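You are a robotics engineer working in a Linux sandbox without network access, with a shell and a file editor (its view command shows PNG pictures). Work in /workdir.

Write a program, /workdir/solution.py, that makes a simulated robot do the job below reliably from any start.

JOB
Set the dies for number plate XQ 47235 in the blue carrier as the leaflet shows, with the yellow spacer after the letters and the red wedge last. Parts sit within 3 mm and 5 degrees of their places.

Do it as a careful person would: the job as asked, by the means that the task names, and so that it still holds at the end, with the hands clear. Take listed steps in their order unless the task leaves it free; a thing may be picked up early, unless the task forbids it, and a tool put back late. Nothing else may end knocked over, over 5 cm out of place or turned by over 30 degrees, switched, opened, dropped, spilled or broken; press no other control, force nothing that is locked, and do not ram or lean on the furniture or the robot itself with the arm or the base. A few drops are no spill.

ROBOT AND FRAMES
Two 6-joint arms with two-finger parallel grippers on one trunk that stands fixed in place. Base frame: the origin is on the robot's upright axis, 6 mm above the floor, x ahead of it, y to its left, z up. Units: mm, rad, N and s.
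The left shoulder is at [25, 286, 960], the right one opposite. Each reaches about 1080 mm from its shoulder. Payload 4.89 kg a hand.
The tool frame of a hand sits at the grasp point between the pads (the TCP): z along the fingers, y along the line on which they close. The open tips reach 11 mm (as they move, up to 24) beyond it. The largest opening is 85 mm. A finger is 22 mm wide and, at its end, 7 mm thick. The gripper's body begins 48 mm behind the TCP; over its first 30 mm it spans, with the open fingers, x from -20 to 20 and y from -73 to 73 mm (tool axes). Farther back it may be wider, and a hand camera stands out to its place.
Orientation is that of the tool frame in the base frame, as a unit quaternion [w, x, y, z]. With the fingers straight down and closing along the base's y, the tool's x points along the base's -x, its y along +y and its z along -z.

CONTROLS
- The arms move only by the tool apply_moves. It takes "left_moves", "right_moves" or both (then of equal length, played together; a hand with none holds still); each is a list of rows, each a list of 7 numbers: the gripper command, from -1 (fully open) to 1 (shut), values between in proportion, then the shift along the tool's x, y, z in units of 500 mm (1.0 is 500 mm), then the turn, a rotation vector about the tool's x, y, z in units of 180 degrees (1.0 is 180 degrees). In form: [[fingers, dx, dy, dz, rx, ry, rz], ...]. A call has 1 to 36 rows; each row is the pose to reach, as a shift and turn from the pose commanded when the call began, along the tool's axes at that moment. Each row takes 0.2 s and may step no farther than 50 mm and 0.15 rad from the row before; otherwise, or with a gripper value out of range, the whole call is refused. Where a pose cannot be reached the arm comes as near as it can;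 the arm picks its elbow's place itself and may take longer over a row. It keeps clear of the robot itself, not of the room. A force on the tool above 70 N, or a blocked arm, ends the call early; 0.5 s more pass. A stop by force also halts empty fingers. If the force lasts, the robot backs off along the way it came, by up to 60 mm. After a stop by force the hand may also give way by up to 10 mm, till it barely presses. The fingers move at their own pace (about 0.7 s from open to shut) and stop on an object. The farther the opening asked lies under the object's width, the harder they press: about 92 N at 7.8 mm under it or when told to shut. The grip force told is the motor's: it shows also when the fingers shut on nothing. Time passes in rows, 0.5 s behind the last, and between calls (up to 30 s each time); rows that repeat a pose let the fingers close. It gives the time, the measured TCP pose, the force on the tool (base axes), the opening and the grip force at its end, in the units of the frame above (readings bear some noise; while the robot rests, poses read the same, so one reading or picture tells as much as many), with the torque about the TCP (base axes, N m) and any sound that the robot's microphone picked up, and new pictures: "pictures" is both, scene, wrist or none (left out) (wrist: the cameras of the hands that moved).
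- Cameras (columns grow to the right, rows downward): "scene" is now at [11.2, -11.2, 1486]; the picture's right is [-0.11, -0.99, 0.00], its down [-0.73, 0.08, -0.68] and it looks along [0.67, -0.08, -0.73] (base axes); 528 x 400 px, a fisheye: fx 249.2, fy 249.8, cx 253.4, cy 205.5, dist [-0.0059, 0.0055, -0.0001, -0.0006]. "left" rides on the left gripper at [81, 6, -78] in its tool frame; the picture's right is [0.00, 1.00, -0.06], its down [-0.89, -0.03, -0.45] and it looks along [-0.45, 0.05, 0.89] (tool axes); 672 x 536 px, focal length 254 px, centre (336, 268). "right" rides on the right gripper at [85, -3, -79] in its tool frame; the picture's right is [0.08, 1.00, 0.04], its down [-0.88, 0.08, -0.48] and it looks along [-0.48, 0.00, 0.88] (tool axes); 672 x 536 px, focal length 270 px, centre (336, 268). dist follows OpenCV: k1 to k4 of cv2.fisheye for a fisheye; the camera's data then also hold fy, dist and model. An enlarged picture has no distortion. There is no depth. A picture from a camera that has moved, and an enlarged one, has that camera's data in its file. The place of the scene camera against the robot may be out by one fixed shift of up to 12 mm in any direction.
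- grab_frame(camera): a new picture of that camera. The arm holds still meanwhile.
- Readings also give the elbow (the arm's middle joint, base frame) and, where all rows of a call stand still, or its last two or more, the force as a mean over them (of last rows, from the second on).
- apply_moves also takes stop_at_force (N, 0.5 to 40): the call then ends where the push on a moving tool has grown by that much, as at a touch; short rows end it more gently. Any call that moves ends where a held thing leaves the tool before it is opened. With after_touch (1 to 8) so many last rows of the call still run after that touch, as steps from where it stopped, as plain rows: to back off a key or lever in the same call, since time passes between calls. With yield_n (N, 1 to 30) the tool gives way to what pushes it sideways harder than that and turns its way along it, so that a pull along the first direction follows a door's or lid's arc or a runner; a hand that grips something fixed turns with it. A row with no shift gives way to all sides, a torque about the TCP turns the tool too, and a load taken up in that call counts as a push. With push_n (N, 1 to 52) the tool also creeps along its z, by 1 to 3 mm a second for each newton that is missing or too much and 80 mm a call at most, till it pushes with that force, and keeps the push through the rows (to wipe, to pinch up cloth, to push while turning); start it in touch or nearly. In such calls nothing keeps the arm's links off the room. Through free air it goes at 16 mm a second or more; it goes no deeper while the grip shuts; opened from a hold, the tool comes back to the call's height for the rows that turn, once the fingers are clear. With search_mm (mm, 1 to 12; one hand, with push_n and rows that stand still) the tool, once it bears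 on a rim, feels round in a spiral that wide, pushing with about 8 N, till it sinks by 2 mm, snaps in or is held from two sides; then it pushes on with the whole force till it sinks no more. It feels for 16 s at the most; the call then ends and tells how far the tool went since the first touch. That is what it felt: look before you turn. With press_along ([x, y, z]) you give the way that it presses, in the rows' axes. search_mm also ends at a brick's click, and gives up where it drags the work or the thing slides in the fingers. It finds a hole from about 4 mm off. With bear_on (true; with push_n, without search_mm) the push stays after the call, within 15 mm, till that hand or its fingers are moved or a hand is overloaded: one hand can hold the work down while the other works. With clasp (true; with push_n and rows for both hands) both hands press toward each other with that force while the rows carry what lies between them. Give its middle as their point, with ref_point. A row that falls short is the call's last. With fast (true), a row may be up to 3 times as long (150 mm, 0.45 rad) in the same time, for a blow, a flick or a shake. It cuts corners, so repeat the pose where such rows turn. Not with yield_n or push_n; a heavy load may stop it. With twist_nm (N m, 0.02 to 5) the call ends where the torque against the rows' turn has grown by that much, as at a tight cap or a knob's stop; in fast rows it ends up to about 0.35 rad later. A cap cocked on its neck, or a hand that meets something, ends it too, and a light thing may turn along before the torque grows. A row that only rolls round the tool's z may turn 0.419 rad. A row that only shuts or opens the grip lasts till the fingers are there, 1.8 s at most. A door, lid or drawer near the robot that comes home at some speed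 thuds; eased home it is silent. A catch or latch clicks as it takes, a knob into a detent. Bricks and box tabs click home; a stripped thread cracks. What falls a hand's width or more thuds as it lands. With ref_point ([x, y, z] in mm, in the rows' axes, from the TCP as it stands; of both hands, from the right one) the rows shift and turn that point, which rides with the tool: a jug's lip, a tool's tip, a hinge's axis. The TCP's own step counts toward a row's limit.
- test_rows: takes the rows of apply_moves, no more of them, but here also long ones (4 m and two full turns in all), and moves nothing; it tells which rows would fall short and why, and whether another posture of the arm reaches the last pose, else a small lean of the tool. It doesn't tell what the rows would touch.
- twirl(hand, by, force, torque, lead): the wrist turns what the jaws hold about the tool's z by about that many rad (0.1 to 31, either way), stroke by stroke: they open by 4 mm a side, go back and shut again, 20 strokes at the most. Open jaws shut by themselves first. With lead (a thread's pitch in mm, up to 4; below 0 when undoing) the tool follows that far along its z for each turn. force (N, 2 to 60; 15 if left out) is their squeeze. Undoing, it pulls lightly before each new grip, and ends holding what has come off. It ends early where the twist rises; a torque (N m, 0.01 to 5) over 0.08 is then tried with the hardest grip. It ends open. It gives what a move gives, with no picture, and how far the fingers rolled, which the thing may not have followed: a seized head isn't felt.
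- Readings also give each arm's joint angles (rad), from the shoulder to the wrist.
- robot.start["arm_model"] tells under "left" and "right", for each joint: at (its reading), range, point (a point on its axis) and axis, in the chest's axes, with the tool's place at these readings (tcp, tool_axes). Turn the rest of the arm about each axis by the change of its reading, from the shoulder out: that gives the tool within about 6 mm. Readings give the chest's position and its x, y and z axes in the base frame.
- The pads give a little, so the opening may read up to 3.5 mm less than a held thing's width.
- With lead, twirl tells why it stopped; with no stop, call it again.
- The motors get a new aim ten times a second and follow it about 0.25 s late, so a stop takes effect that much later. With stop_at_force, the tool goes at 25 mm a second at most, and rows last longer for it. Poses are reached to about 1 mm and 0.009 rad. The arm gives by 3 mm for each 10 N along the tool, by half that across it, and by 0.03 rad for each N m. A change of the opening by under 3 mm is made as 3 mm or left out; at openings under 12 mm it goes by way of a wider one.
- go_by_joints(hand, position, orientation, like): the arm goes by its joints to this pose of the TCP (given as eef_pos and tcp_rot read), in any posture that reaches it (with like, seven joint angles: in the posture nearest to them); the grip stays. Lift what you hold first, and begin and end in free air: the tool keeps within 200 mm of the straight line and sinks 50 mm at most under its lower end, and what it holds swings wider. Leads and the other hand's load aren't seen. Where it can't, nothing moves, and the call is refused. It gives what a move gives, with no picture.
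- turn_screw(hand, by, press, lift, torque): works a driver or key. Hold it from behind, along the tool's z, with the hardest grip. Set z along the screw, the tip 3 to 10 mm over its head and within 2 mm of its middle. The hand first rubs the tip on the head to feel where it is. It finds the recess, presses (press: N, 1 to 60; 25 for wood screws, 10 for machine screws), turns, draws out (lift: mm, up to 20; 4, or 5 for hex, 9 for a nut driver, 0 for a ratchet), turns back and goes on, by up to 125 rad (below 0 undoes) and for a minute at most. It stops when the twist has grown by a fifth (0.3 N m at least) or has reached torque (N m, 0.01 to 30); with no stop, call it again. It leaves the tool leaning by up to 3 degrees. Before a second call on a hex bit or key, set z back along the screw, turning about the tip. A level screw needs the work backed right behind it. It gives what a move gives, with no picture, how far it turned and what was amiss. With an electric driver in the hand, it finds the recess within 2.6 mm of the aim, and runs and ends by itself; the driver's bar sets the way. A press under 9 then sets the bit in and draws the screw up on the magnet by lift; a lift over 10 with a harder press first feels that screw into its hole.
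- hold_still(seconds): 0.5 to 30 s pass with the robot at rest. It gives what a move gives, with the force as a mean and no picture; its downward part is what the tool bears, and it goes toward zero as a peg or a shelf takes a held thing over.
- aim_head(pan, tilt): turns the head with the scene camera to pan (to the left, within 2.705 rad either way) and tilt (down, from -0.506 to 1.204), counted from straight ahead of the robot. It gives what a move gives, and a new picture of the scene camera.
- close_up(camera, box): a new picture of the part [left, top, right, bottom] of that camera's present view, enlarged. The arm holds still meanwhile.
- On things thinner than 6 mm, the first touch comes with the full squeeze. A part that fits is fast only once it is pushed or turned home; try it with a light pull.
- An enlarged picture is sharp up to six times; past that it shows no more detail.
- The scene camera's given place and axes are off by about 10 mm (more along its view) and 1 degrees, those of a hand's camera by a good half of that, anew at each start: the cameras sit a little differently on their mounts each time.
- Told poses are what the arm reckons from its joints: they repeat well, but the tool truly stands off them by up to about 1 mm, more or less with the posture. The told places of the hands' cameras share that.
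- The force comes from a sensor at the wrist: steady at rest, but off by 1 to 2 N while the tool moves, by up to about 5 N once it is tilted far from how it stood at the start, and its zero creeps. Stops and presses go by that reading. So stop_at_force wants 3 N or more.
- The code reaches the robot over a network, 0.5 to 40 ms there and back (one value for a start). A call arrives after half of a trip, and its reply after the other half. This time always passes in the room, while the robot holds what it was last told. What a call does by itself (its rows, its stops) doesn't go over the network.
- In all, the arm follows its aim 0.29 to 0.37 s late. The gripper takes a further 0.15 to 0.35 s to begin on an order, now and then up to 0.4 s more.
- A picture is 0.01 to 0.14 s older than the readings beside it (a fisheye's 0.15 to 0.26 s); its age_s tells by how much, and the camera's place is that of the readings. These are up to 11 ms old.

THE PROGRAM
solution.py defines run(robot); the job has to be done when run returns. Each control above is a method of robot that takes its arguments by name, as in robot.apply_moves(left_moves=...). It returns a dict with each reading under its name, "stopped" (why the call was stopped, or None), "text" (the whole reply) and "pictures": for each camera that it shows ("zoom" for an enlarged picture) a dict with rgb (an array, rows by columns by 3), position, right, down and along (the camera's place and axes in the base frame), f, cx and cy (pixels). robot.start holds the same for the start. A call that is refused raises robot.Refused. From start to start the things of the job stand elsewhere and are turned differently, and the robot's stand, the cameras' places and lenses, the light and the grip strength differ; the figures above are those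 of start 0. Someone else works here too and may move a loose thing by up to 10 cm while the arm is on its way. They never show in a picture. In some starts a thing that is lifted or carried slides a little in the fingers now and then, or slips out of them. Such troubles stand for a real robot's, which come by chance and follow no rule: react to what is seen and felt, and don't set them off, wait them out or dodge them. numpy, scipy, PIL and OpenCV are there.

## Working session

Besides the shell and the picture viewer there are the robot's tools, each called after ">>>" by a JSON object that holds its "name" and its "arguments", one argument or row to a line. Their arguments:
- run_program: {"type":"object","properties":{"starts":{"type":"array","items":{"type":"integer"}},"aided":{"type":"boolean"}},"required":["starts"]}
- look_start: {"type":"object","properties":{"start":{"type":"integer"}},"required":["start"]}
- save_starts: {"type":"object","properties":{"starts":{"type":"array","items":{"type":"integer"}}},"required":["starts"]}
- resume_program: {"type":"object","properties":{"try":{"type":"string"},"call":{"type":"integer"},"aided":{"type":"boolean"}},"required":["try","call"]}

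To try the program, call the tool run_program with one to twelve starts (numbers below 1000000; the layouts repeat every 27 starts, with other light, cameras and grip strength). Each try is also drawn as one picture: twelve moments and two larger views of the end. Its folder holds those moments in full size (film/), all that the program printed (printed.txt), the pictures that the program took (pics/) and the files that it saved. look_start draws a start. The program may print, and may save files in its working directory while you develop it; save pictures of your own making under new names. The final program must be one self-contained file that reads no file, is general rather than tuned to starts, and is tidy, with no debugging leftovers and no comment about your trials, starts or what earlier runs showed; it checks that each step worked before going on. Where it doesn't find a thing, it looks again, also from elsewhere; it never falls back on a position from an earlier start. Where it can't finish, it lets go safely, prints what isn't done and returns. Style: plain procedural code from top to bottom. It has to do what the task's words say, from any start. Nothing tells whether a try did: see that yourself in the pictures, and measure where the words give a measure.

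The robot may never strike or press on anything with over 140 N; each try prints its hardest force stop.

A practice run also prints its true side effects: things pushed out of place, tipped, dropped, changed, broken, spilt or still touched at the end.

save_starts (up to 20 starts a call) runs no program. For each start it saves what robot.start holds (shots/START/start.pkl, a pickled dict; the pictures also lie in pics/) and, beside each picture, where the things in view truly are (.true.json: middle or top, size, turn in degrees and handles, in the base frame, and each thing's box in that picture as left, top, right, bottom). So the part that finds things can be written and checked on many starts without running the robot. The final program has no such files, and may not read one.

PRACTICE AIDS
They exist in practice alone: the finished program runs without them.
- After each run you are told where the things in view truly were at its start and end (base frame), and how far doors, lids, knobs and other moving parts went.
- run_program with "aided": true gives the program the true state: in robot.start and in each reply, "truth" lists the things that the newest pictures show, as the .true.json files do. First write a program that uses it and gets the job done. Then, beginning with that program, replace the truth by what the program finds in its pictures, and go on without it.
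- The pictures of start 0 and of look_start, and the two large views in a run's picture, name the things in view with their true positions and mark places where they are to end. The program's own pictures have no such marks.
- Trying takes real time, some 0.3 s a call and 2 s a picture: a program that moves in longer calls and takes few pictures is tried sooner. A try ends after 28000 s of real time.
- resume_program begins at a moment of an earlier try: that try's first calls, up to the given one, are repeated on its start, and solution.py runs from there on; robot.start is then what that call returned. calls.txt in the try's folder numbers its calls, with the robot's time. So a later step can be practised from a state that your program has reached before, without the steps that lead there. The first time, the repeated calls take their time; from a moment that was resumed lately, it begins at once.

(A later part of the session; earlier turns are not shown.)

>>> {"name": "run_program", "arguments": {
  "starts": [15,12,17,28,30,31,32,33,34,35,36,37],
  "aided": true
}}

```text
start 15: the program ran to its end; ended at 443 s after 238 calls; force stops 0; side effects: none; picture: runs/024_start15/film.png
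truly, at the start (base frame, mm): letter x die middle [745.0, 90.0, 765.0], turned 143.0 degrees; letter q die middle [952.0, -19.0, 765.0], turned -130.0 degrees; seal spacer middle [922.0, -233.0, 763.0], turned 63.0 degrees; figure four die middle [807.0, 397.0, 765.0], turned 13.0 degrees; figure seven die middle [779.0, -290.0, 765.0], turned -55.0 degrees; figure two die middle [847.0, -414.0, 760.0], turned 132.0 degrees; figure three die middle [968.0, 250.0, 765.0], turned -67.0 degrees; figure five die middle [793.0, -194.0, 765.0], turned 32.0 degrees; locking wedge middle [959.0, 416.0, 771.0], turned 135.0 degrees; letter k die middle [796.0, 284.0, 765.0], turned -88.0 degrees; figure one die middle [878.0, 286.0, 765.0], turned -88.0 degrees; figure eight die middle [893.0, -163.0, 765.0], turned -88.0 degrees; die carrier middle [847.0, 60.0, 764.0], turned -88.0 degrees
truly, at the end (base frame, mm): letter x die middle [843.0, 184.0, 778.0], turned -88.0 degrees; letter q die middle [844.0, 153.0, 778.0], turned -88.0 degrees; seal spacer middle [845.0, 123.0, 776.0], turned 92.0 degrees; figure four die middle [846.0, 92.0, 778.0], turned -88.0 degrees; figure seven die middle [848.0, 62.0, 778.0], turned -88.0 degrees; figure two die middle [848.0, 31.0, 778.0], turned -88.0 degrees; figure three die middle [850.0, 1.0, 778.0], turned -88.0 degrees; figure five die middle [851.0, -30.0, 778.0], turned -88.0 degrees; locking wedge middle [852.0, -62.0, 785.0], turned 92.0 degrees; letter k die middle [796.0, 284.0, 765.0], turned -88.0 degrees
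238 All nine parts sit in their slots.
238 real 419 s

start 12: the program ran to its end; ended at 427 s after 232 calls; force stops 0; side effects: none; picture: runs/024_start12/film.png
truly, at the start (base frame, mm): letter x die middle [695.0, -104.0, 760.0], turned 11.0 degrees; letter q die middle [699.0, 311.0, 760.0], turned 48.0 degrees; seal spacer middle [795.0, 384.0, 759.0], turned -93.0 degrees; figure four die middle [768.0, -450.0, 756.0], turned 30.0 degrees; figure seven die middle [902.0, -60.0, 760.0], turned 92.0 degrees; figure two die middle [838.0, 302.0, 760.0], turned 69.0 degrees; figure three die middle [904.0, 136.0, 760.0], turned 138.0 degrees; figure five die middle [922.0, -297.0, 760.0], turned 14.0 degrees; locking wedge middle [920.0, -202.0, 767.0], turned 119.0 degrees; letter k die middle [736.0, 238.0, 760.0], turned -86.0 degrees; figure one die middle [815.0, 243.0, 760.0], turned -86.0 degrees; die carrier middle [792.0, 19.0, 760.0], turned -86.0 degrees; die pan middle [819.0, 21.0, 751.0], turned -86.0 degrees; figure eight die middle [843.0, -200.0, 760.0], turned -86.0 degrees
truly, at the end (base frame, mm): letter x die middle [784.0, 146.0, 774.0], turned -86.0 degrees; letter q die middle [786.0, 115.0, 774.0], turned -86.0 degrees; seal spacer middle [788.0, 83.0, 772.0], turned -86.0 degrees; figure four die middle [790.0, 52.0, 774.0], turned -86.0 degrees; figure seven die middle [792.0, 21.0, 774.0], turned -86.0 degrees; figure two die middle [794.0, -11.0, 774.0], turned -86.0 degrees; figure three die middle [796.0, -42.0, 774.0], turned -86.0 degrees; figure five die middle [798.0, -74.0, 774.0], turned -86.0 degrees; locking wedge middle [800.0, -107.0, 781.0], turned 94.0 degrees; letter k die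 middle [736.0, 238.0, 760.0], turned -86.0 degrees
97 Trying again: 4 is not where it was.
128 Trying again: the right hand did not get through: stopped in row 4 (right hand): the held thing left the tool; the commanded pose is now the measured one.
232 All nine parts sit in their slots.
232 real 402 s

start 17: the program ran to its end; ended at 698 s after 382 calls; force stops 0; side effects: none; picture: runs/024_start17/film.png
truly, at the start (base frame, mm): letter x die middle [725.0, -45.0, 752.0], turned 178.0 degrees; letter q die middle [903.0, -103.0, 752.0], turned 132.0 degrees; seal spacer middle [933.0, 328.0, 750.0], turned -82.0 degrees; figure four die middle [954.0, 233.0, 752.0], turned 84.0 degrees; figure seven die middle [726.0, 87.0, 752.0], turned 9.0 degrees; figure two die middle [849.0, -374.0, 752.0], turned 15.0 degrees; figure three die middle [787.0, -289.0, 752.0], turned -127.0 degrees; figure five die middle [698.0, -232.0, 752.0], turned -116.0 degrees; locking wedge middle [916.0, 57.0, 759.0], turned -60.0 degrees; letter k die middle [781.0, 196.0, 752.0], turned -94.0 degrees; figure eight die middle [829.0, -239.0, 752.0], turned -94.0 degrees; die carrier middle [808.0, -22.0, 751.0], turned -94.0 degrees
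truly, at the end (base frame, mm): letter x die middle [818.0, 109.0, 765.0], turned -94.0 degrees; letter q die middle [815.0, 77.0, 765.0], turned -94.0 degrees; seal spacer middle [813.0, 44.0, 764.0], turned 86.0 degrees; figure four die middle [810.0, 12.0, 765.0], turned -94.0 degrees; figure seven die middle [808.0, -21.0, 765.0], turned -94.0 degrees; figure two die middle [806.0, -53.0, 765.0], turned -94.0 degrees; figure three die middle [803.0, -86.0, 765.0], turned -94.0 degrees; figure five die middle [801.0, -119.0, 765.0], turned -94.0 degrees; locking wedge middle [798.0, -152.0, 773.0], turned 86.0 degrees
195 Trying again: the right hand did not get through: stopped in row 4 (right hand): the held thing left the tool; the commanded pose is now the measured one.
243 Trying again: wedge does not lie flat in its slot.
288 Trying again: the right hand did not get through: stopped in row 3 (right hand): the held thing left the tool; the commanded pose is now the measured one.
300 Trying again: wedge is not where it was.
312 Trying again: wedge is not where it was.
324 Trying again: wedge is not where it was.
334 Trying again: wedge is not where it was.
361 Trying again: wedge does not lie flat in its slot.
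371 Trying again: wedge is not where it was.
381 Giving up: too many attempts at wedge.
382 Not set: wedge.
382 real 685 s

start 28: the program ran to its end; ended at 510 s after 274 calls; force stops 0; side effects: none; picture: runs/024_start28/film.png
truly, at the start (base frame, mm): letter x die middle [794.0, -22.0, 747.0], turned -2.0 degrees; letter q die middle [901.0, 136.0, 747.0], turned -56.0 degrees; seal spacer middle [1005.0, 30.0, 745.0], turned 163.0 degrees; figure four die middle [755.0, -475.0, 747.0], turned 30.0 degrees; figure seven die middle [972.0, -414.0, 747.0], turned -112.0 degrees; figure two die middle [876.0, -505.0, 747.0], turned 75.0 degrees; figure three die middle [948.0, -272.0, 747.0], turned 11.0 degrees; figure five die middle [1029.0, 120.0, 747.0], turned 10.0 degrees; locking wedge middle [914.0, -607.0, 749.0], turned -91.0 degrees; letter k die middle [854.0, 68.0, 747.0], turned -96.0 degrees
truly, at the end (base frame, mm): letter x die middle [889.0, -29.0, 760.0], turned -96.0 degrees; letter q die middle [886.0, -60.0, 760.0], turned -96.0 degrees; seal spacer middle [882.0, -90.0, 759.0], turned -96.0 degrees; figure four die middle [879.0, -121.0, 760.0], turned -96.0 degrees; figure seven die middle [876.0, -152.0, 760.0], turned -96.0 degrees; figure two die middle [873.0, -183.0, 760.0], turned -96.0 degrees; figure three die middle [870.0, -214.0, 760.0], turned -96.0 degrees; figure five die middle [866.0, -245.0, 760.0], turned -96.0 degrees; locking wedge middle [863.0, -277.0, 767.0], turned -96.0 degrees
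61 Trying again: Q is not where it was.
217 Trying again: the left hand did not get through: stopped in row 4 (left hand): the held thing left the tool; the commanded pose is now the measured one.
274 All nine parts sit in their slots.
274 real 467 s

start 30: the program ran to its end; ended at 762 s after 434 calls; force stops 0; side effects: none; picture: runs/024_start30/film.png
truly, at the start (base frame, mm): letter x die middle [948.0, 297.0, 748.0], turned 24.0 degrees; letter q die middle [1031.0, -46.0, 748.0], turned 175.0 degrees; seal spacer middle [903.0, -132.0, 746.0], turned -57.0 degrees; figure four die middle [800.0, -67.0, 748.0], turned 152.0 degrees; figure seven die middle [832.0, -169.0, 748.0], turned 173.0 degrees; figure two die middle [941.0, 509.0, 748.0], turned -84.0 degrees; figure three die middle [827.0, 498.0, 748.0], turned -9.0 degrees; figure five die middle [746.0, 590.0, 743.0], turned 106.0 degrees; locking wedge middle [994.0, 41.0, 754.0], turned -58.0 degrees; letter k die middle [795.0, 374.0, 748.0], turned -83.0 degrees; figure eight die middle [927.0, -59.0, 748.0], turned -83.0 degrees; figure one die middle [873.0, 384.0, 748.0], turned -83.0 degrees
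truly, at the end (base frame, mm): letter x die middle [848.0, 288.0, 761.0], turned -83.0 degrees; letter q die middle [852.0, 256.0, 761.0], turned -83.0 degrees; seal spacer middle [856.0, 224.0, 760.0], turned 97.0 degrees; figure four die middle [860.0, 191.0, 761.0], turned -83.0 degrees; figure seven die middle [832.0, -169.0, 748.0], turned 173.0 degrees; figure two die middle [941.0, 509.0, 748.0], turned -84.0 degrees; figure three die middle [827.0, 498.0, 748.0], turned -9.0 degrees; figure five die middle [746.0, 590.0, 743.0], turned 106.0 degrees; locking wedge middle [994.0, 41.0, 754.0], turned -58.0 degrees; letter k die middle [796.0, 374.0, 748.0], turned -83.0 degrees
148 Trying again: 4 does not lie flat in its slot.
167 Trying again: 4 does not lie flat in its slot.
186 Trying again: 4 does not lie flat in its slot.
205 Trying again: 4 does not lie flat in its slot.
224 Trying again: 4 does not lie flat in its slot.
243 Trying again: 4 does not lie flat in its slot.
262 Trying again: 4 does not lie flat in its slot.
281 Trying again: 4 does not lie flat in its slot.
300 Trying again: 4 does not lie flat in its slot.
319 Trying again: 4 does not lie flat in its slot.
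338 Trying again: 4 does not lie flat in its slot.
357 Trying again: 4 does not lie flat in its slot.
376 Trying again: 4 does not lie flat in its slot.
395 Trying again: 4 does not lie flat in its slot.
414 Trying again: 4 does not lie flat in its slot.
433 Trying again: 4 does not lie flat in its slot.
433 Giving up: too many attempts at 4.
434 Not set: 4, 7, 2, 3, 5, wedge.
434 real 718 s

start 31: the program ran to its end; ended at 388 s after 217 calls; force stops 0; side effects: none; picture: runs/024_start31/film.png
truly, at the start (base frame, mm): letter x die middle [686.0, -84.0, 750.0], turned -76.0 degrees; letter q die middle [919.0, 356.0, 750.0], turned -71.0 degrees; seal spacer middle [718.0, 406.0, 748.0], turned 12.0 degrees; figure four die middle [805.0, -277.0, 750.0], turned 105.0 degrees; figure seven die middle [885.0, -49.0, 750.0], turned -53.0 degrees; figure two die middle [910.0, -140.0, 750.0], turned -120.0 degrees; figure three die middle [886.0, 407.0, 750.0], turned 99.0 degrees; figure five die middle [890.0, -297.0, 750.0], turned 28.0 degrees; locking wedge middle [795.0, 399.0, 757.0], turned -4.0 degrees; figure eight die middle [819.0, -158.0, 750.0], turned -93.0 degrees; letter k die middle [765.0, 286.0, 750.0], turned -93.0 degrees; die carrier middle [794.0, 64.0, 749.0], turned -93.0 degrees
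truly, at the end (base frame, mm): letter x die middle [802.0, 190.0, 763.0], turned -93.0 degrees; letter q die middle [800.0, 159.0, 763.0], turned -93.0 degrees; seal spacer middle [798.0, 128.0, 762.0], turned -93.0 degrees; figure four die middle [796.0, 96.0, 763.0], turned -93.0 degrees; figure seven die middle [794.0, 65.0, 763.0], turned -93.0 degrees; figure two die middle [792.0, 34.0, 763.0], turned -93.0 degrees; figure three die middle [791.0, 3.0, 763.0], turned -93.0 degrees; figure five die middle [789.0, -29.0, 763.0], turned -93.0 degrees; locking wedge middle [786.0, -61.0, 771.0], turned -94.0 degrees; letter k die middle [765.0, 286.0, 750.0], turned -93.0 degrees
217 All nine parts sit in their slots.
217 real 371 s

start 32: the program ran to its end; ended at 491 s after 284 calls; force stops 0; side effects: none; picture: runs/024_start32/film.png
truly, at the start (base frame, mm): letter x die middle [918.0, -429.0, 746.0], turned 57.0 degrees; letter q die middle [741.0, 353.0, 750.0], turned 55.0 degrees; seal spacer middle [919.0, -169.0, 749.0], turned 127.0 degrees; figure four die middle [917.0, 137.0, 750.0], turned -108.0 degrees; figure seven die middle [727.0, -233.0, 750.0], turned 145.0 degrees; figure two die middle [819.0, 314.0, 750.0], turned 94.0 degrees; figure three die middle [927.0, 348.0, 750.0], turned -113.0 degrees; figure five die middle [923.0, -3.0, 750.0], turned -66.0 degrees; locking wedge middle [914.0, -339.0, 757.0], turned -79.0 degrees; letter k die middle [747.0, 218.0, 750.0], turned -86.0 degrees; die carrier middle [806.0, 5.0, 750.0], turned -86.0 degrees; figure one die middle [831.0, 224.0, 750.0], turned -86.0 degrees; die pan middle [836.0, 7.0, 742.0], turned -86.0 degrees
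truly, at the end (base frame, mm): letter x die middle [798.0, 129.0, 763.0], turned -86.0 degrees; letter q die middle [800.0, 98.0, 763.0], turned -86.0 degrees; seal spacer middle [802.0, 68.0, 762.0], turned 94.0 degrees; figure four die middle [804.0, 37.0, 763.0], turned -86.0 degrees; figure seven die middle [806.0, 7.0, 763.0], turned -86.0 degrees; figure two die middle [808.0, -24.0, 763.0], turned -86.0 degrees; figure three die middle [811.0, -55.0, 763.0], turned -86.0 degrees; figure five die middle [813.0, -85.0, 763.0], turned -86.0 degrees; locking wedge middle [815.0, -117.0, 770.0], turned 94.0 degrees; letter k die middle [747.0, 218.0, 750.0], turned -86.0 degrees
226 Trying again: wedge does not lie flat in its slot.
247 Trying again: wedge does not lie flat in its slot.
283 Giving up: too many attempts at wedge.
284 Not set: wedge.
284 real 455 s

start 33: the program ran to its end; ended at 521 s after 264 calls; force stops 0; side effects: none; picture: runs/024_start33/film.png
truly, at the start (base frame, mm): letter x die middle [836.0, -335.0, 748.0], turned 46.0 degrees; letter q die middle [967.0, -323.0, 748.0], turned -82.0 degrees; seal spacer middle [852.0, 293.0, 746.0], turned -139.0 degrees; figure four die middle [786.0, -432.0, 743.0], turned -71.0 degrees; figure seven die middle [1002.0, -238.0, 748.0], turned 45.0 degrees; figure two die middle [941.0, 314.0, 748.0], turned 80.0 degrees; figure three die middle [760.0, -46.0, 748.0], turned 101.0 degrees; figure five die middle [958.0, 183.0, 748.0], turned -24.0 degrees; locking wedge middle [772.0, 255.0, 754.0], turned -95.0 degrees; letter k die middle [812.0, 201.0, 748.0], turned -89.0 degrees; figure one die middle [891.0, 202.0, 748.0], turned -89.0 degrees; die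 carrier middle [856.0, -8.0, 747.0], turned -89.0 degrees
truly, at the end (base frame, mm): letter x die middle [855.0, 122.0, 761.0], turned -89.0 degrees; letter q die middle [855.0, 90.0, 761.0], turned -89.0 degrees; seal spacer middle [855.0, 58.0, 760.0], turned 91.0 degrees; figure four die middle [856.0, 26.0, 761.0], turned -89.0 degrees; figure seven die middle [856.0, -6.0, 761.0], turned -89.0 degrees; figure two die middle [857.0, -38.0, 761.0], turned -89.0 degrees; figure three die middle [857.0, -71.0, 761.0], turned -89.0 degrees; figure five die middle [857.0, -103.0, 761.0], turned -89.0 degrees; locking wedge middle [858.0, -136.0, 768.0], turned 91.0 degrees
264 All nine parts sit in their slots.
264 real 493 s

start 34: the program ran to its end; ended at 664 s after 362 calls; force stops 0; side effects: none; picture: runs/024_start34/film.png
truly, at the start (base frame, mm): letter x die middle [664.0, 373.0, 758.0], turned -80.0 degrees; letter q die middle [755.0, 438.0, 758.0], turned 125.0 degrees; seal spacer middle [713.0, -220.0, 757.0], turned -46.0 degrees; figure four die middle [892.0, 274.0, 758.0], turned 4.0 degrees; figure seven die middle [897.0, 67.0, 758.0], turned 69.0 degrees; figure two die middle [712.0, -375.0, 753.0], turned 91.0 degrees; figure three die middle [812.0, 398.0, 758.0], turned 4.0 degrees; figure five die middle [871.0, -52.0, 758.0], turned -163.0 degrees; locking wedge middle [967.0, -381.0, 760.0], turned -32.0 degrees; letter k die middle [702.0, 315.0, 758.0], turned -85.0 degrees; figure one die middle [786.0, 322.0, 758.0], turned -85.0 degrees; figure eight die middle [824.0, -115.0, 758.0], turned -85.0 degrees; die carrier middle [765.0, 100.0, 758.0], turned -85.0 degrees; die pan middle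 [795.0, 102.0, 749.0], turned -85.0 degrees
truly, at the end (base frame, mm): letter x die middle [754.0, 231.0, 772.0], turned -85.0 degrees; letter q die middle [757.0, 199.0, 772.0], turned -85.0 degrees; seal spacer middle [760.0, 166.0, 770.0], turned -85.0 degrees; figure four die middle [763.0, 134.0, 772.0], turned -85.0 degrees; figure seven die middle [766.0, 101.0, 772.0], turned -85.0 degrees; figure two die middle [769.0, 69.0, 772.0], turned -85.0 degrees; figure three die middle [771.0, 36.0, 772.0], turned -85.0 degrees; figure five die middle [774.0, 3.0, 772.0], turned -85.0 degrees; locking wedge middle [777.0, -31.0, 779.0], turned 95.0 degrees; letter k die middle [702.0, 315.0, 758.0], turned -85.0 degrees; figure one die middle [786.0, 322.0, 758.0], turned -85.0 degrees
125 Trying again: 4 does not lie flat in its slot.
234 Trying again: the right hand did not get through: stopped in row 3 (right hand): the held thing left the tool; the commanded pose is now the measured one.
255 Trying again: wedge does not lie flat in its slot.
262 Trying again: wedge is not where it was.
269 Trying again: wedge is not where it was.
292 Trying again: wedge does not lie flat in its slot.
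298 Trying again: wedge is not where it was.
304 Trying again: wedge is not where it was.
362 All nine parts sit in their slots.
362 real 634 s

start 35: the program ran to its end; ended at 370 s after 216 calls; force stops 0; side effects: none; picture: runs/024_start35/film.png
truly, at the start (base frame, mm): letter x die middle [920.0, -349.0, 764.0], turned 156.0 degrees; letter q die middle [910.0, 317.0, 764.0], turned -170.0 degrees; seal spacer middle [695.0, 286.0, 762.0], turned -155.0 degrees; figure four die middle [788.0, 280.0, 764.0], turned 63.0 degrees; figure seven die middle [868.0, -317.0, 764.0], turned -115.0 degrees; figure two die middle [812.0, -366.0, 764.0], turned -160.0 degrees; figure three die middle [959.0, 426.0, 759.0], turned 156.0 degrees; figure five die middle [733.0, -300.0, 764.0], turned -92.0 degrees; locking wedge middle [908.0, -54.0, 770.0], turned -4.0 degrees; letter k die middle [739.0, 180.0, 764.0], turned -87.0 degrees; figure one die middle [817.0, 184.0, 764.0], turned -87.0 degrees; figure eight die middle [840.0, -253.0, 764.0], turned -87.0 degrees
truly, at the end (base frame, mm): letter x die middle [785.0, 88.0, 777.0], turned -87.0 degrees; letter q die middle [787.0, 58.0, 777.0], turned -87.0 degrees; seal spacer middle [788.0, 27.0, 775.0], turned 93.0 degrees; figure four die middle [790.0, -4.0, 777.0], turned -87.0 degrees; figure seven die middle [792.0, -35.0, 777.0], turned -87.0 degrees; figure two die middle [793.0, -66.0, 777.0], turned -87.0 degrees; figure three die middle [795.0, -97.0, 777.0], turned -87.0 degrees; figure five die middle [797.0, -128.0, 777.0], turned -87.0 degrees; locking wedge middle [798.0, -161.0, 784.0], turned 93.0 degrees; letter k die middle [739.0, 180.0, 764.0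], turned -87.0 degrees
216 All nine parts sit in their slots.
216 real 357 s

start 36: the program ran to its end; ended at 536 s after 286 calls; force stops 0; side effects: none; picture: runs/024_start36/film.png
truly, at the start (base frame, mm): letter x die middle [1012.0, -5.0, 747.0], turned -171.0 degrees; letter q die middle [976.0, 321.0, 747.0], turned -73.0 degrees; seal spacer middle [740.0, 444.0, 746.0], turned 103.0 degrees; figure four die middle [1000.0, -109.0, 747.0], turned -85.0 degrees; figure seven die middle [933.0, 452.0, 747.0], turned 62.0 degrees; figure two die middle [840.0, -223.0, 747.0], turned 103.0 degrees; figure three die middle [792.0, 39.0, 747.0], turned -167.0 degrees; figure five die middle [778.0, 144.0, 747.0], turned -148.0 degrees; locking wedge middle [803.0, -176.0, 754.0], turned 131.0 degrees; letter k die middle [808.0, 325.0, 747.0], turned -84.0 degrees; figure one die middle [889.0, 333.0, 747.0], turned -84.0 degrees; figure eight die middle [931.0, -96.0, 747.0], turned -84.0 degrees
truly, at the end (base frame, mm): letter x die middle [859.0, 242.0, 761.0], turned -84.0 degrees; letter q die middle [863.0, 211.0, 761.0], turned -84.0 degrees; seal spacer middle [866.0, 179.0, 759.0], turned 96.0 degrees; figure four die middle [869.0, 148.0, 761.0], turned -84.0 degrees; figure seven die middle [872.0, 116.0, 761.0], turned -84.0 degrees; figure two die middle [875.0, 85.0, 761.0], turned -84.0 degrees; figure three die middle [878.0, 53.0, 761.0], turned -84.0 degrees; figure five die middle [881.0, 22.0, 761.0], turned -84.0 degrees; locking wedge middle [884.0, -11.0, 767.0], turned -84.0 degrees; letter k die middle [808.0, 325.0, 747.0], turned -84.0 degrees
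168 Trying again: the right hand did not get through: stopped in row 7 (right hand): the held thing left the tool; the commanded pose is now the measured one.
189 Trying again: the right hand did not get through: stopped in row 7 (right hand): the held thing left the tool; the commanded pose is now the measured one.
204 Trying again: the left hand did not get through: stopped in row 2 (left hand): the held thing left the tool; the commanded pose is now the measured one.
286 All nine parts sit in their slots.
286 real 521 s

start 37: the program ran to its end; ended at 506 s after 277 calls; force stops 0; side effects: none; picture: runs/024_start37/film.png
truly, at the start (base frame, mm): letter x die middle [757.0, -199.0, 758.0], turned -173.0 degrees; letter q die middle [760.0, 579.0, 753.0], turned -158.0 degrees; seal spacer middle [890.0, 430.0, 756.0], turned 141.0 degrees; figure four die middle [783.0, 444.0, 758.0], turned -99.0 degrees; figure seven die middle [924.0, 134.0, 758.0], turned 109.0 degrees; figure two die middle [946.0, -28.0, 758.0], turned -92.0 degrees; figure three die middle [736.0, 14.0, 758.0], turned -142.0 degrees; figure five die middle [948.0, -107.0, 758.0], turned 20.0 degrees; locking wedge middle [867.0, 507.0, 765.0], turned 90.0 degrees; letter k die middle [769.0, 355.0, 758.0], turned -87.0 degrees; figure eight die middle [868.0, -62.0, 758.0], turned -87.0 degrees; figure one die middle [849.0, 359.0, 758.0], turned -87.0 degrees; die carrier middle [821.0, 147.0, 757.0], turned -87.0 degrees
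truly, at the end (base frame, mm): letter x die middle [816.0, 273.0, 771.0], turned -87.0 degrees; letter q die middle [817.0, 242.0, 771.0], turned -87.0 degrees; seal spacer middle [818.0, 211.0, 770.0], turned 93.0 degrees; figure four die middle [820.0, 179.0, 771.0], turned -87.0 degrees; figure seven die middle [821.0, 148.0, 771.0], turned -87.0 degrees; figure two die middle [823.0, 117.0, 771.0], turned -87.0 degrees; figure three die middle [824.0, 85.0, 771.0], turned -87.0 degrees; figure five die middle [826.0, 53.0, 771.0], turned -87.0 degrees; locking wedge middle [827.0, 21.0, 778.0], turned -87.0 degrees; letter k die middle [769.0, 355.0, 758.0], turned -87.0 degrees
50 Trying again: the left hand did not get through: stopped in row 2 (left hand): the held thing left the tool; the commanded pose is now the measured one.
119 Trying again: the left hand did not get through: stopped in row 11 (left hand): the held thing left the tool; the commanded pose is now the measured one.
149 Trying again: the fingers did not close on 7.
277 All nine parts sit in their slots.
277 real 474 s
```

```bash
cd /workdir && for s in 15 12 17 28 30 31 32 33 34 35 36 37; do echo == $s; grep -v TRUTH runs/024_start$s/log.txt | grep -A2 check_flat | grep best_fit | head -14 | sed 's/best_fit -> (<[^ ]* [^ ]* [^ ]* [^ ]* //; s/view#[0-9]* moved//' | tr -s ' ' | tr '\n' '|'; echo; done
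```

```text
== 15
 55 s1.0> 0.99) X [ 0. 1. -0.5]| 91 s0.9> 0.99) Q [-0.4 1.2 -1. ]|111 s0.6> 1.00) spacer [1.1 0.4 1.2]|131 s1.3> 0.99) 4 [-1. 0.8 -1.1]|151 s0.2> 0.99) 7 [-1.5 0.9 0.3]|171 s0.9> 0.98) 2 [-1.7 0.1 0.6]|193 s1.0> 0.99) 3 [-1. 1.1 -1. ]|213 s0.6> 0.98) 5 [-2. 0.7 0.6]|235 s1.0> 0.92) wedge [ 1.6 -0.7 -0.9]|
== 12
 54 s0.6> 0.99) X [-1.4 0.1 0.1]| 73 s1.0> 0.98) Q [-1.2 -0. -0.3]| 92 s0.7> 1.00) spacer [-0.9 0.5 -0.2]|119 s2.3> 0.98) 4 [ 0.7 1.7 -0.4]|150 s1.7> 0.99) 7 [-0.8 1.6 -1. ]|171 s0.3> 0.98) 2 [-1.4 0.5 -0.3]|191 s1.6> 0.98) 3 [-1.7 0. -0.3]|211 s1.1> 0.99) 5 [-0.4 1.1 -0.4]|229 s0.2> 0.85) wedge [ 0.7 -1.1 -0.9]|
== 17
 55 s1.4> 0.99) X [-0.8 0.5 0.6]| 76 s0.6> 0.99) Q [-1.4 0.9 -0.8]| 97 s0.6> 1.00) spacer [-0.7 0.5 0.3]|127 s2.3> 0.99) 4 [-1.4 0.6 0.1]|146 s1.0> 0.99) 7 [ 0.3 0.9 -0.2]|166 s1.1> 0.98) 2 [-1.7 0.8 -0.8]|185 s0.6> 0.99) 3 [-2. -0.2 -0.1]|216 s0.9> 0.99) 5 [-1. 1.2 -0.7]|243 s1.1> 0.97) wedge [1.6 1.9 4.1]|270 s1.7> 0.90) wedge [ 0.2 -1.4 0. ]|361 s5.8> 0.94) wedge [-0.7 -0.7 4.6]|
== 28
 56 s1.9> 0.99) X [-0.5 1.4 0.5]| 96 s1.7> 0.99) Q [-1.1 1.3 0.3]|131 s0.5> 1.00) spacer [ 1.1 -1.1 0.2]|150 s1.8> 0.99) 4 [-1.1 1.6 0.2]|169 s1.0> 0.99) 7 [-1.3 1.4 0. ]|189 s1.0> 0.99) 2 [-1.6 1.8 -0.3]|208 s1.4> 0.99) 3 [-1.8 1.5 0.5]|253 s1.1> 0.99) 5 [-2.3 1.2 0.2]|271 s2.2> 0.88) wedge [ 0.4 -0.3 0.1]|
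== 30
 59 s1.5> 0.99) X [-0.1 0.1 -0.5]| 95 s1.1> 0.98) Q [-0.4 0.4 -0.5]|129 s0.6> 1.00) spacer [-1. -0.2 -0.3]|148 s5.1> 0.98) 4 [-0.5 0.5 -0.4]|167 s3.4> 0.98) 4 [-1. 1.5 -0.6]|186 s4.4> 0.98) 4 [-1.6 1.2 -0.7]|205 s3.5> 0.98) 4 [-1.2 1.1 -0.6]|224 s4.8> 0.98) 4 [-1.4 1.1 -0.7]|243 s3.5> 0.98) 4 [-1.1 0.3 -0.2]|262 s4.5> 0.98) 4 [-1.2 1.1 -0.7]|281 s3.5> 0.98) 4 [-1. 1.1 -1.3]|300 s4.2> 0.98) 4 [-1.3 0.9 -0.3]|319 s3.9> 0.98) 4 [-1.1 0.9 -0.6]|338 s4.5> 0.98) 4 [-1.2 0.8 -0.6]|
== 31
 57 s0.6> 0.99) X [-0.1 0.6 -0.1]| 76 s0.3> 0.99) Q [-0.6 0.9 -0. ]| 95 s0.4> 1.00) spacer [-1.4 -0.3 0.2]|116 s0.4> 0.99) 4 [-1.8 1.2 -0.2]|135 s1.6> 0.99) 7 [-1. 1. -0.5]|154 s1.6> 0.99) 2 [-1.7 0.9 -0.6]|175 s0.3> 0.98) 3 [-1.5 0.7 -0. ]|195 s1.1> 0.99) 5 [-2.4 0.7 -0.3]|214 s0.7> 0.89) wedge [-1.5 -0.4 0.1]|
== 32
 55 s0.4> 0.99) X [-0.4 0.6 0.3]| 75 s1.8> 0.99) Q [-0.5 0.1 -0.3]|108 s0.4> 1.00) spacer [-0.7 0.2 0. ]|127 s0.6> 0.99) 4 [-0.8 0.8 -0.4]|148 s0.6> 0.99) 7 [-1.6 0.7 -0.2]|169 s0.9> 0.98) 2 [-1.5 0.4 -0.2]|188 s0.5> 0.99) 3 [-1.4 0.6 0.2]|207 s0.5> 0.99) 5 [-2. 0.5 -0. ]|226 s7.5> 0.90) wedge [0.9 0.8 1. ]|247 s6.9> 0.89) wedge [-0.5 -0.9 0.9]|
== 33
 69 s0.4> 0.99) X [0.9 1.1 0.4]|104 s0.3> 0.99) Q [-0.3 1.2 0.1]|123 s0.6> 1.00) spacer [-0.7 1.1 0.4]|143 s2.8> 0.99) 4 [-2.5 0.5 -0.2]|178 s0.4> 0.99) 7 [ 0.5 1.1 -0.1]|198 s0.5> 0.98) 2 [-0.9 0.9 0.3]|219 s0.7> 0.99) 3 [-2.2 0.6 0.2]|240 s0.1> 0.98) 5 [-0.4 1.1 0.2]|261 s0.0> 0.88) wedge [-1.5 1.3 -1.6]|
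== 34
 57 s1.9> 0.99) X [-0.4 0.9 0.5]| 77 s1.6> 0.99) Q [-0.5 0.5 -0.1]| 97 s0.1> 1.00) spacer [-0.6 0.3 0.1]|125 s3.7> 0.98) 4 [-1.8 1. -0.1]|144 s2.6> 0.99) 4 [-0. 1.3 -0.1]|164 s1.1> 0.99) 7 [-1.6 0.7 -0.4]|185 s0.3> 0.98) 2 [-1.2 0.8 -0.4]|205 s1.4> 0.99) 3 [-2. 0.7 0. ]|225 s0.3> 0.98) 5 [-1. 1.1 -0.5]|255 s5.2> 0.94) wedge [-0.9 -0.4 -0.1]|292 s6.2> 0.94) wedge [0.8 0.6 0.2]|325 s0.5> 0.93) wedge [-1. 0.7 -1.2]|359 s0.1> 0.91) wedge [-1.2 0.3 -0.8]|
== 35
 57 s0.4> 0.99) X [-0.1 1. 0.4]| 77 s1.0> 0.99) Q [-0.5 1.1 -0.6]| 96 s0.5> 1.00) spacer [-0.8 0.4 -0.4]|115 s0.1> 0.99) 4 [-1.3 0.5 -0.3]|135 s0.6> 0.99) 7 [-1.7 0.6 -0.1]|155 s0.5> 0.98) 2 [-1.4 0.8 0.3]|175 s1.1> 0.99) 3 [-1.4 0.7 -0.3]|195 s0.7> 0.98) 5 [-2.4 0.9 0.1]|213 s0.5> 0.87) wedge [ 0.9 -1.2 -0.2]|
== 36
 67 s1.2> 0.99) X [-0.9 1.1 -0.3]| 86 s1.2> 0.99) Q [-0.6 1. -0.6]|105 s0.6> 1.00) spacer [-1.2 0.6 -0.5]|138 s0.9> 0.99) 4 [-1.6 0.9 -0.3]|157 s2.5> 0.98) 7 [-2. 1.1 -1.2]|225 s1.1> 0.98) 2 [-1.8 1.2 -0.8]|244 s1.3> 0.99) 3 [-1.1 1.1 -0.2]|263 s0.6> 0.99) 5 [-1.3 1. -0.3]|283 s0.4> 0.90) wedge [-0.8 0.3 -0.6]|
== 37
 71 s1.4> 0.99) X [-0.1 0.7 -0.1]| 90 s1.9> 0.99) Q [-0.3 0.6 -0.8]|109 s0.6> 1.00) spacer [-0.4 -0.1 -0.4]|140 s2.0> 0.99) 4 [-0.5 0.8 -0.7]|169 s1.3> 0.99) 7 [-1.1 0.5 -1.3]|202 s0.9> 0.98) 2 [-1.3 0.5 -0.8]|222 s1.3> 0.99) 3 [-1.3 0.5 -0.7]|255 s1.3> 0.99) 5 [-0.9 0.7 -0.8]|274 s0.2> 0.88) wedge [-0.8 0.1 -1.8]|
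```

```bash
cd /workdir && awk '$1>=218' runs/024_start32/log.txt | grep -v 'seated .* [XQ4723] ' | cut -c1-200 | head -120
```

```text
218     TRUTH locking wedge [812.0, -86.0, 802.0] -86.0 0 [785.0, 819.0] 
219   best_fit -> (<811.7 -86.2 801.9 y93.8 s0.8> 0.85) wedge view#219 moved [-0.4  0.4 -0.2]
219  measure_held  wedge {right w52 m6.5 tilt1.1 tcp[ 0.1 -0.4 12. ]} -> (view#219 <811.7 -86.2 801.9 y93.8 s0.8>) {right w52 m6.5 tilt1.1 tcp[ 0.1 -0.4 12. ]}
219  fit -> (<805.8 5.3 759.4 y-86.1 s0.0> 1.00) carrier view#219 moved [-0.   0.2  0. ]
220     TRUTH locking wedge [815.0, -117.0, 802.0] -86.0 1 [785.0, 819.0] 
221      TRUTH locking wedge [815.0, -117.0, 772.0] -86.0 1 [755.0, 789.0] 
221  feel  right <814.4 -116.9 784.0 y-86.2 s178.9> -> 0.59 at <814.9 -117.0 784.3 y-86.2 s178.8> F[0.0, -0.3, -0.1] w52.1/27 
222      TRUTH locking wedge [815.0, -117.0, 770.0] -86.0 1 [753.0, 787.0] 
222  feel  right <814.4 -116.9 774.0 y-86.2 s178.9> -> 8.24 at <814.7 -117.4 782.2 y-86.1 s179.0> F[0.1, 0.4, 1.7] w52.1/26 stopped in row 10 (right hand): the force on the tool changed by as much as 
223  set_fingers  right 60.02 -> None at <814.7 -117.4 782.2 y-86.1 s179.0> F[0.2, 0.3, 0.5] w60.0/0 
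224  check_flat  right wedge
226   best_fit -> (<813.3 -117.2 771.5 y94.2 s7.5> 0.90) wedge view#226 moved [0.9 0.8 1. ]
226 PRINT Trying again: wedge does not lie flat in its slot.
226 recover  wedge
226 search_part  wedge ([ 814.1 -118.   770.5])
228  find_parts view#228 <814.1 -118.0 757.6 y-86.1 s0.0> (130 130) -> 3<810.3 -54.9 770.2 y-85.9 s0.0> 5<812.5 -85.5 769.3 y-85.8 s0.0> 2<808.2 -24.0 769.5 y-86.0 s0.0> 7<806.5 7.7 767.5 y-86.2 s0.0>
230  find_parts view#230 <814.1 -118.0 757.6 y-86.1 s0.0> (130 130) -> 8<859.0 -207.9 758.5 y-86.2 s0.0> 5<814.2 -85.0 769.0 y-85.9 s0.0> 3<812.1 -54.2 769.0 y-85.9 s0.0> 2<810.1 -23.4 768.9 y-86.3 s0
230 plan  wedge -> ({right w52 m6.5 tilt-0.0 tcp[ 0.   0.  11.7]} None) 
230 examine  wedge {right w52 m6.5 tilt-0.0 tcp[ 0.   0.  11.7]}
232  best_fit -> (<814.8 -117.4 769.7 y93.8 s1.0> 0.86) wedge view#232 moved [-0.1  2.1  2.5]
232  best_fit -> (<814.8 -117.5 769.7 y93.9 s0.0> 0.86) wedge view#232 moved [-0.1  0.   0. ]
232 = -> True 
232 pick  wedge {right w52 m6.5 tilt-0.0 tcp[ 0.   0.  11.7]}
234  feel  right <814.8 -117.5 781.5 y93.9 s180.0> -> 0.42 at <814.6 -117.4 781.8 y94.0 s179.9> F[-0.1, -0.9, 1.4] w64.8/0 
235  set_fingers  right 42.02 -> None at <814.6 -117.4 782.0 y94.0 s179.6> F[0.1, -1.1, 0.9] w52.1/27 
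236     TRUTH locking wedge [815.0, -117.0, 782.0] -86.0 1 [765.0, 799.0] 
237     TRUTH locking wedge [815.0, -117.0, 802.0] -86.0 1 [785.0, 819.0] 
237 insert  wedge {right w52 m6.5 tilt-0.0 tcp[ 0.   0.  11.7]}
238     TRUTH locking wedge [812.0, -91.0, 802.0] 70.0 1 [785.0, 819.0] 
239     TRUTH locking wedge [812.0, -86.0, 802.0] 94.0 1 [785.0, 819.0] 
240   best_fit -> (<811.3 -85.8 802.1 y-86.4 s2.4> 0.85) wedge view#240 moved [ 0.2 -0.2 -0.1]
240  measure_held  wedge {right w52 m6.5 tilt2.3 tcp[ 0.3  0.2 11.8]} -> (view#240 <811.3 -85.8 802.1 y-86.4 s2.4>) {right w52 m6.5 tilt2.3 tcp[ 0.3  0.2 11.8]}
240  fit -> (<805.8 5.3 759.4 y-86.1 s0.0> 0.99) carrier view#240 moved [0.  0.2 0. ]
241     TRUTH locking wedge [815.0, -117.0, 802.0] 94.0 1 [785.0, 819.0] 
242      TRUTH locking wedge [815.0, -117.0, 772.0] 94.0 1 [755.0, 789.0] 
242  feel  right <814.3 -117.3 783.8 y-86.0 s177.7> -> 0.22 at <814.5 -117.3 783.7 y-86.2 s177.6> F[-0.2, 0.1, 0.7] w52.1/28 
243      TRUTH locking wedge [815.0, -117.0, 770.0] 94.0 1 [753.0, 787.0] 
243  feel  right <814.3 -117.3 773.8 y-86.0 s177.7> -> 8.08 at <814.5 -117.7 781.9 y-86.2 s177.8> F[-1.4, -0.3, 2.9] w52.1/27 stopped in row 10 (right hand): the force on the tool changed by as much a
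244  set_fingers  right 60.02 -> None at <814.5 -117.8 781.9 y-85.9 s177.8> F[0.3, -0.4, 1.5] w60.0/0 
245  check_flat  right wedge
247   best_fit -> (<813.2 -117.5 771.4 y-85.7 s6.9> 0.89) wedge view#247 moved [-0.5 -0.9  0.9]
247 PRINT Trying again: wedge does not lie flat in its slot.
247 recover  wedge
247 search_part  wedge ([ 814.1 -118.   770.5])
249  find_parts view#249 <814.1 -118.0 757.6 y-86.1 s0.0> (130 130) -> 3<810.3 -54.5 770.2 y-85.9 s0.0> 5<812.5 -85.0 769.2 y-86.0 s0.0> 2<808.1 -23.6 769.4 y-86.0 s0.0> 8<859.5 -208.0 758.6 y-86.1 s0
251  find_parts view#251 <814.1 -118.0 757.6 y-86.1 s0.0> (130 130) -> 8<860.0 -208.6 757.7 y-86.2 s0.0> 5<814.0 -85.4 769.2 y-86.0 s0.0> 3<812.0 -54.5 769.1 y-86.0 s0.0> 7<810.1 8.8 766.4 y-86.2 s0.0
253  find_parts view#253 <814.1 -118.0 757.6 y-86.1 s0.0> (130 130) -> 8<859.8 -208.0 758.0 y-86.2 s0.0> 3<810.7 -52.9 769.1 y-86.0 s0.0> 5<812.8 -83.7 768.9 y-86.2 s0.0> 2<808.5 -22.1 769.0 y-86.4 s0
255  find_parts view#255 <814.1 -118.0 757.6 y-86.1 s0.0> (130 130) -> 7<806.8 6.3 769.0 y-86.1 s0.0> 3<810.6 -55.1 770.3 y-85.9 s0.0> 2<808.4 -24.4 770.3 y-86.1 s0.0> 5<812.8 -85.9 770.0 y-85.8 s0.0>
255  find_tumbled_wedge -> <813.9 -117.3 769.9 y-85.9 s3.8> 
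255 plan  wedge -> ({right w52 m6.5 tilt-8.0 tcp[ 3.1  0.  13.1]} None) 
255 examine  wedge {right w52 m6.5 tilt-8.0 tcp[ 3.1  0.  13.1]}
257  best_fit -> (<814.9 -117.4 771.9 y-84.6 s4.9> 0.90) wedge view#257 moved [0.3 0.9 2.1]
257 = -> False 
257 plan  wedge -> ({right w52 m6.5 tilt-8.0 tcp[ 3.1  0.  13.1]} None) 
257 examine  wedge {right w52 m6.5 tilt-8.0 tcp[ 3.1  0.  13.1]}
259  best_fit -> (<814.5 -117.6 771.7 y-87.5 s5.6> 0.90) wedge view#259 moved [ 0.1 -0.4 -0.2]
259 = -> False 
259 plan  wedge -> ({right w52 m6.5 tilt-8.0 tcp[ 3.1  0.  13.1]} None) 
259 examine  wedge {right w52 m6.5 tilt-8.0 tcp[ 3.1  0.  13.1]}
261  best_fit -> (<815.2 -117.3 772.6 y-84.7 s5.6> 0.89) wedge view#261 moved [-0.1  0.7  1. ]
261 = -> False 
261 plan  wedge -> ({right w52 m6.5 tilt-8.0 tcp[ 3.1  0.  13.1]} None) 
261 examine  wedge {right w52 m6.5 tilt-8.0 tcp[ 3.1  0.  13.1]}
263  best_fit -> (<814.6 -117.5 772.1 y-87.5 s6.0> 0.90) wedge view#263 moved [ 0.1 -0.6 -0.5]
263 = -> False 
263 plan  wedge -> ({right w52 m6.5 tilt-8.0 tcp[ 3.1  0.  13.1]} None) 
263 examine  wedge {right w52 m6.5 tilt-8.0 tcp[ 3.1  0.  13.1]}
265  best_fit -> (<815.1 -117.1 772.5 y-84.7 s5.6> 0.90) wedge view#265 moved [-0.4  0.5  0.5]
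265 = -> False 
265 plan  wedge -> ({right w52 m6.5 tilt-8.0 tcp[ 3.1  0.  13.1]} None) 
265 examine  wedge {right w52 m6.5 tilt-8.0 tcp[ 3.1  0.  13.1]}
267  best_fit -> (<814.8 -117.6 772.2 y-87.6 s6.2> 0.90) wedge view#267 moved [ 0.4 -0.3 -0.3]
267 = -> False 
267 plan  wedge -> ({right w52 m6.5 tilt-8.0 tcp[ 3.1  0.  13.1]} None) 
267 examine  wedge {right w52 m6.5 tilt-8.0 tcp[ 3.1  0.  13.1]}
269  best_fit -> (<815.4 -117.0 772.8 y-84.7 s5.7> 0.89) wedge view#269 moved [-0.5  0.6  0.7]
269 = -> False 
269 plan  wedge -> ({right w52 m6.5 tilt-8.0 tcp[ 3.1  0.  13.1]} None) 
269 examine  wedge {right w52 m6.5 tilt-8.0 tcp[ 3.1  0.  13.1]}
271  best_fit -> (<814.6 -117.6 772.2 y-87.6 s6.3> 0.90) wedge view#271 moved [ 0.4 -1.  -0.7]
271 = -> False 
271 plan  wedge -> ({right w52 m6.5 tilt-8.0 tcp[ 3.1  0.  13.1]} None) 
271 examine  wedge {right w52 m6.5 tilt-8.0 tcp[ 3.1  0.  13.1]}
273  best_fit -> (<814.9 -117.0 772.9 y-84.6 s6.0> 0.89) wedge view#273 moved [-0.5  0.3  0.8]
273 = -> False 
273 plan  wedge -> ({right w52 m6.5 tilt-8.0 tcp[ 3.1  0.  13.1]} None) 
273 examine  wedge {right w52 m6.5 tilt-8.0 tcp[ 3.1  0.  13.1]}
275  best_fit -> (<814.5 -117.5 772.0 y-87.6 s6.2> 0.90) wedge view#275 moved [ 0.3 -0.5 -0.9]
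275 = -> False 
275 plan  wedge -> ({right w52 m6.5 tilt-8.0 tcp[ 3.1  0.  13.1]} None) 
275 examine  wedge {right w52 m6.5 tilt-8.0 tcp[ 3.1  0.  13.1]}
277  best_fit -> (<815.0 -117.1 772.7 y-84.6 s5.9> 0.89) wedge view#277 moved [-0.3  0.5  0.7]
277 = -> False 
277 plan  wedge -> ({right w52 m6.5 tilt-8.0 tcp[ 3.1  0.  13.1]} None) 
277 examine  wedge {right w52 m6.5 tilt-8.0 tcp[ 3.1  0.  13.1]}
279  best_fit -> (<814.6 -117.4 772.1 y-87.6 s6.3> 0.90) wedge view#279 moved [ 0.3 -0.4 -0.6]
279 = -> False 
279 plan  wedge -> ({right w52 m6.5 tilt-8.0 tcp[ 3.1  0.  13.1]} None) 
279 examine  wedge {right w52 m6.5 tilt-8.0 tcp[ 3.1  0.  13.1]}
281  best_fit -> (<815.0 -117.0 772.9 y-84.6 s5.8> 0.89) wedge view#281 moved [-0.3  0.3  0.9]
281 = -> False 
281 plan  wedge -> ({right w52 m6.5 tilt-8.0 tcp[ 3.1  0.  13.1]} None) 
281 examine  wedge {right w52 m6.5 tilt-8.0 tcp[ 3.1  0.  13.1]}
283  best_fit -> (<814.6 -117.3 772.2 y-87.5 s6.1> 0.90) wedge view#283 moved [ 0.2 -0.4 -0.7]
283 = -> False 
283 PRINT Giving up: too many attempts at wedge.
284 PRINT Not set: wedge.
284 PRINT real 455 s
```

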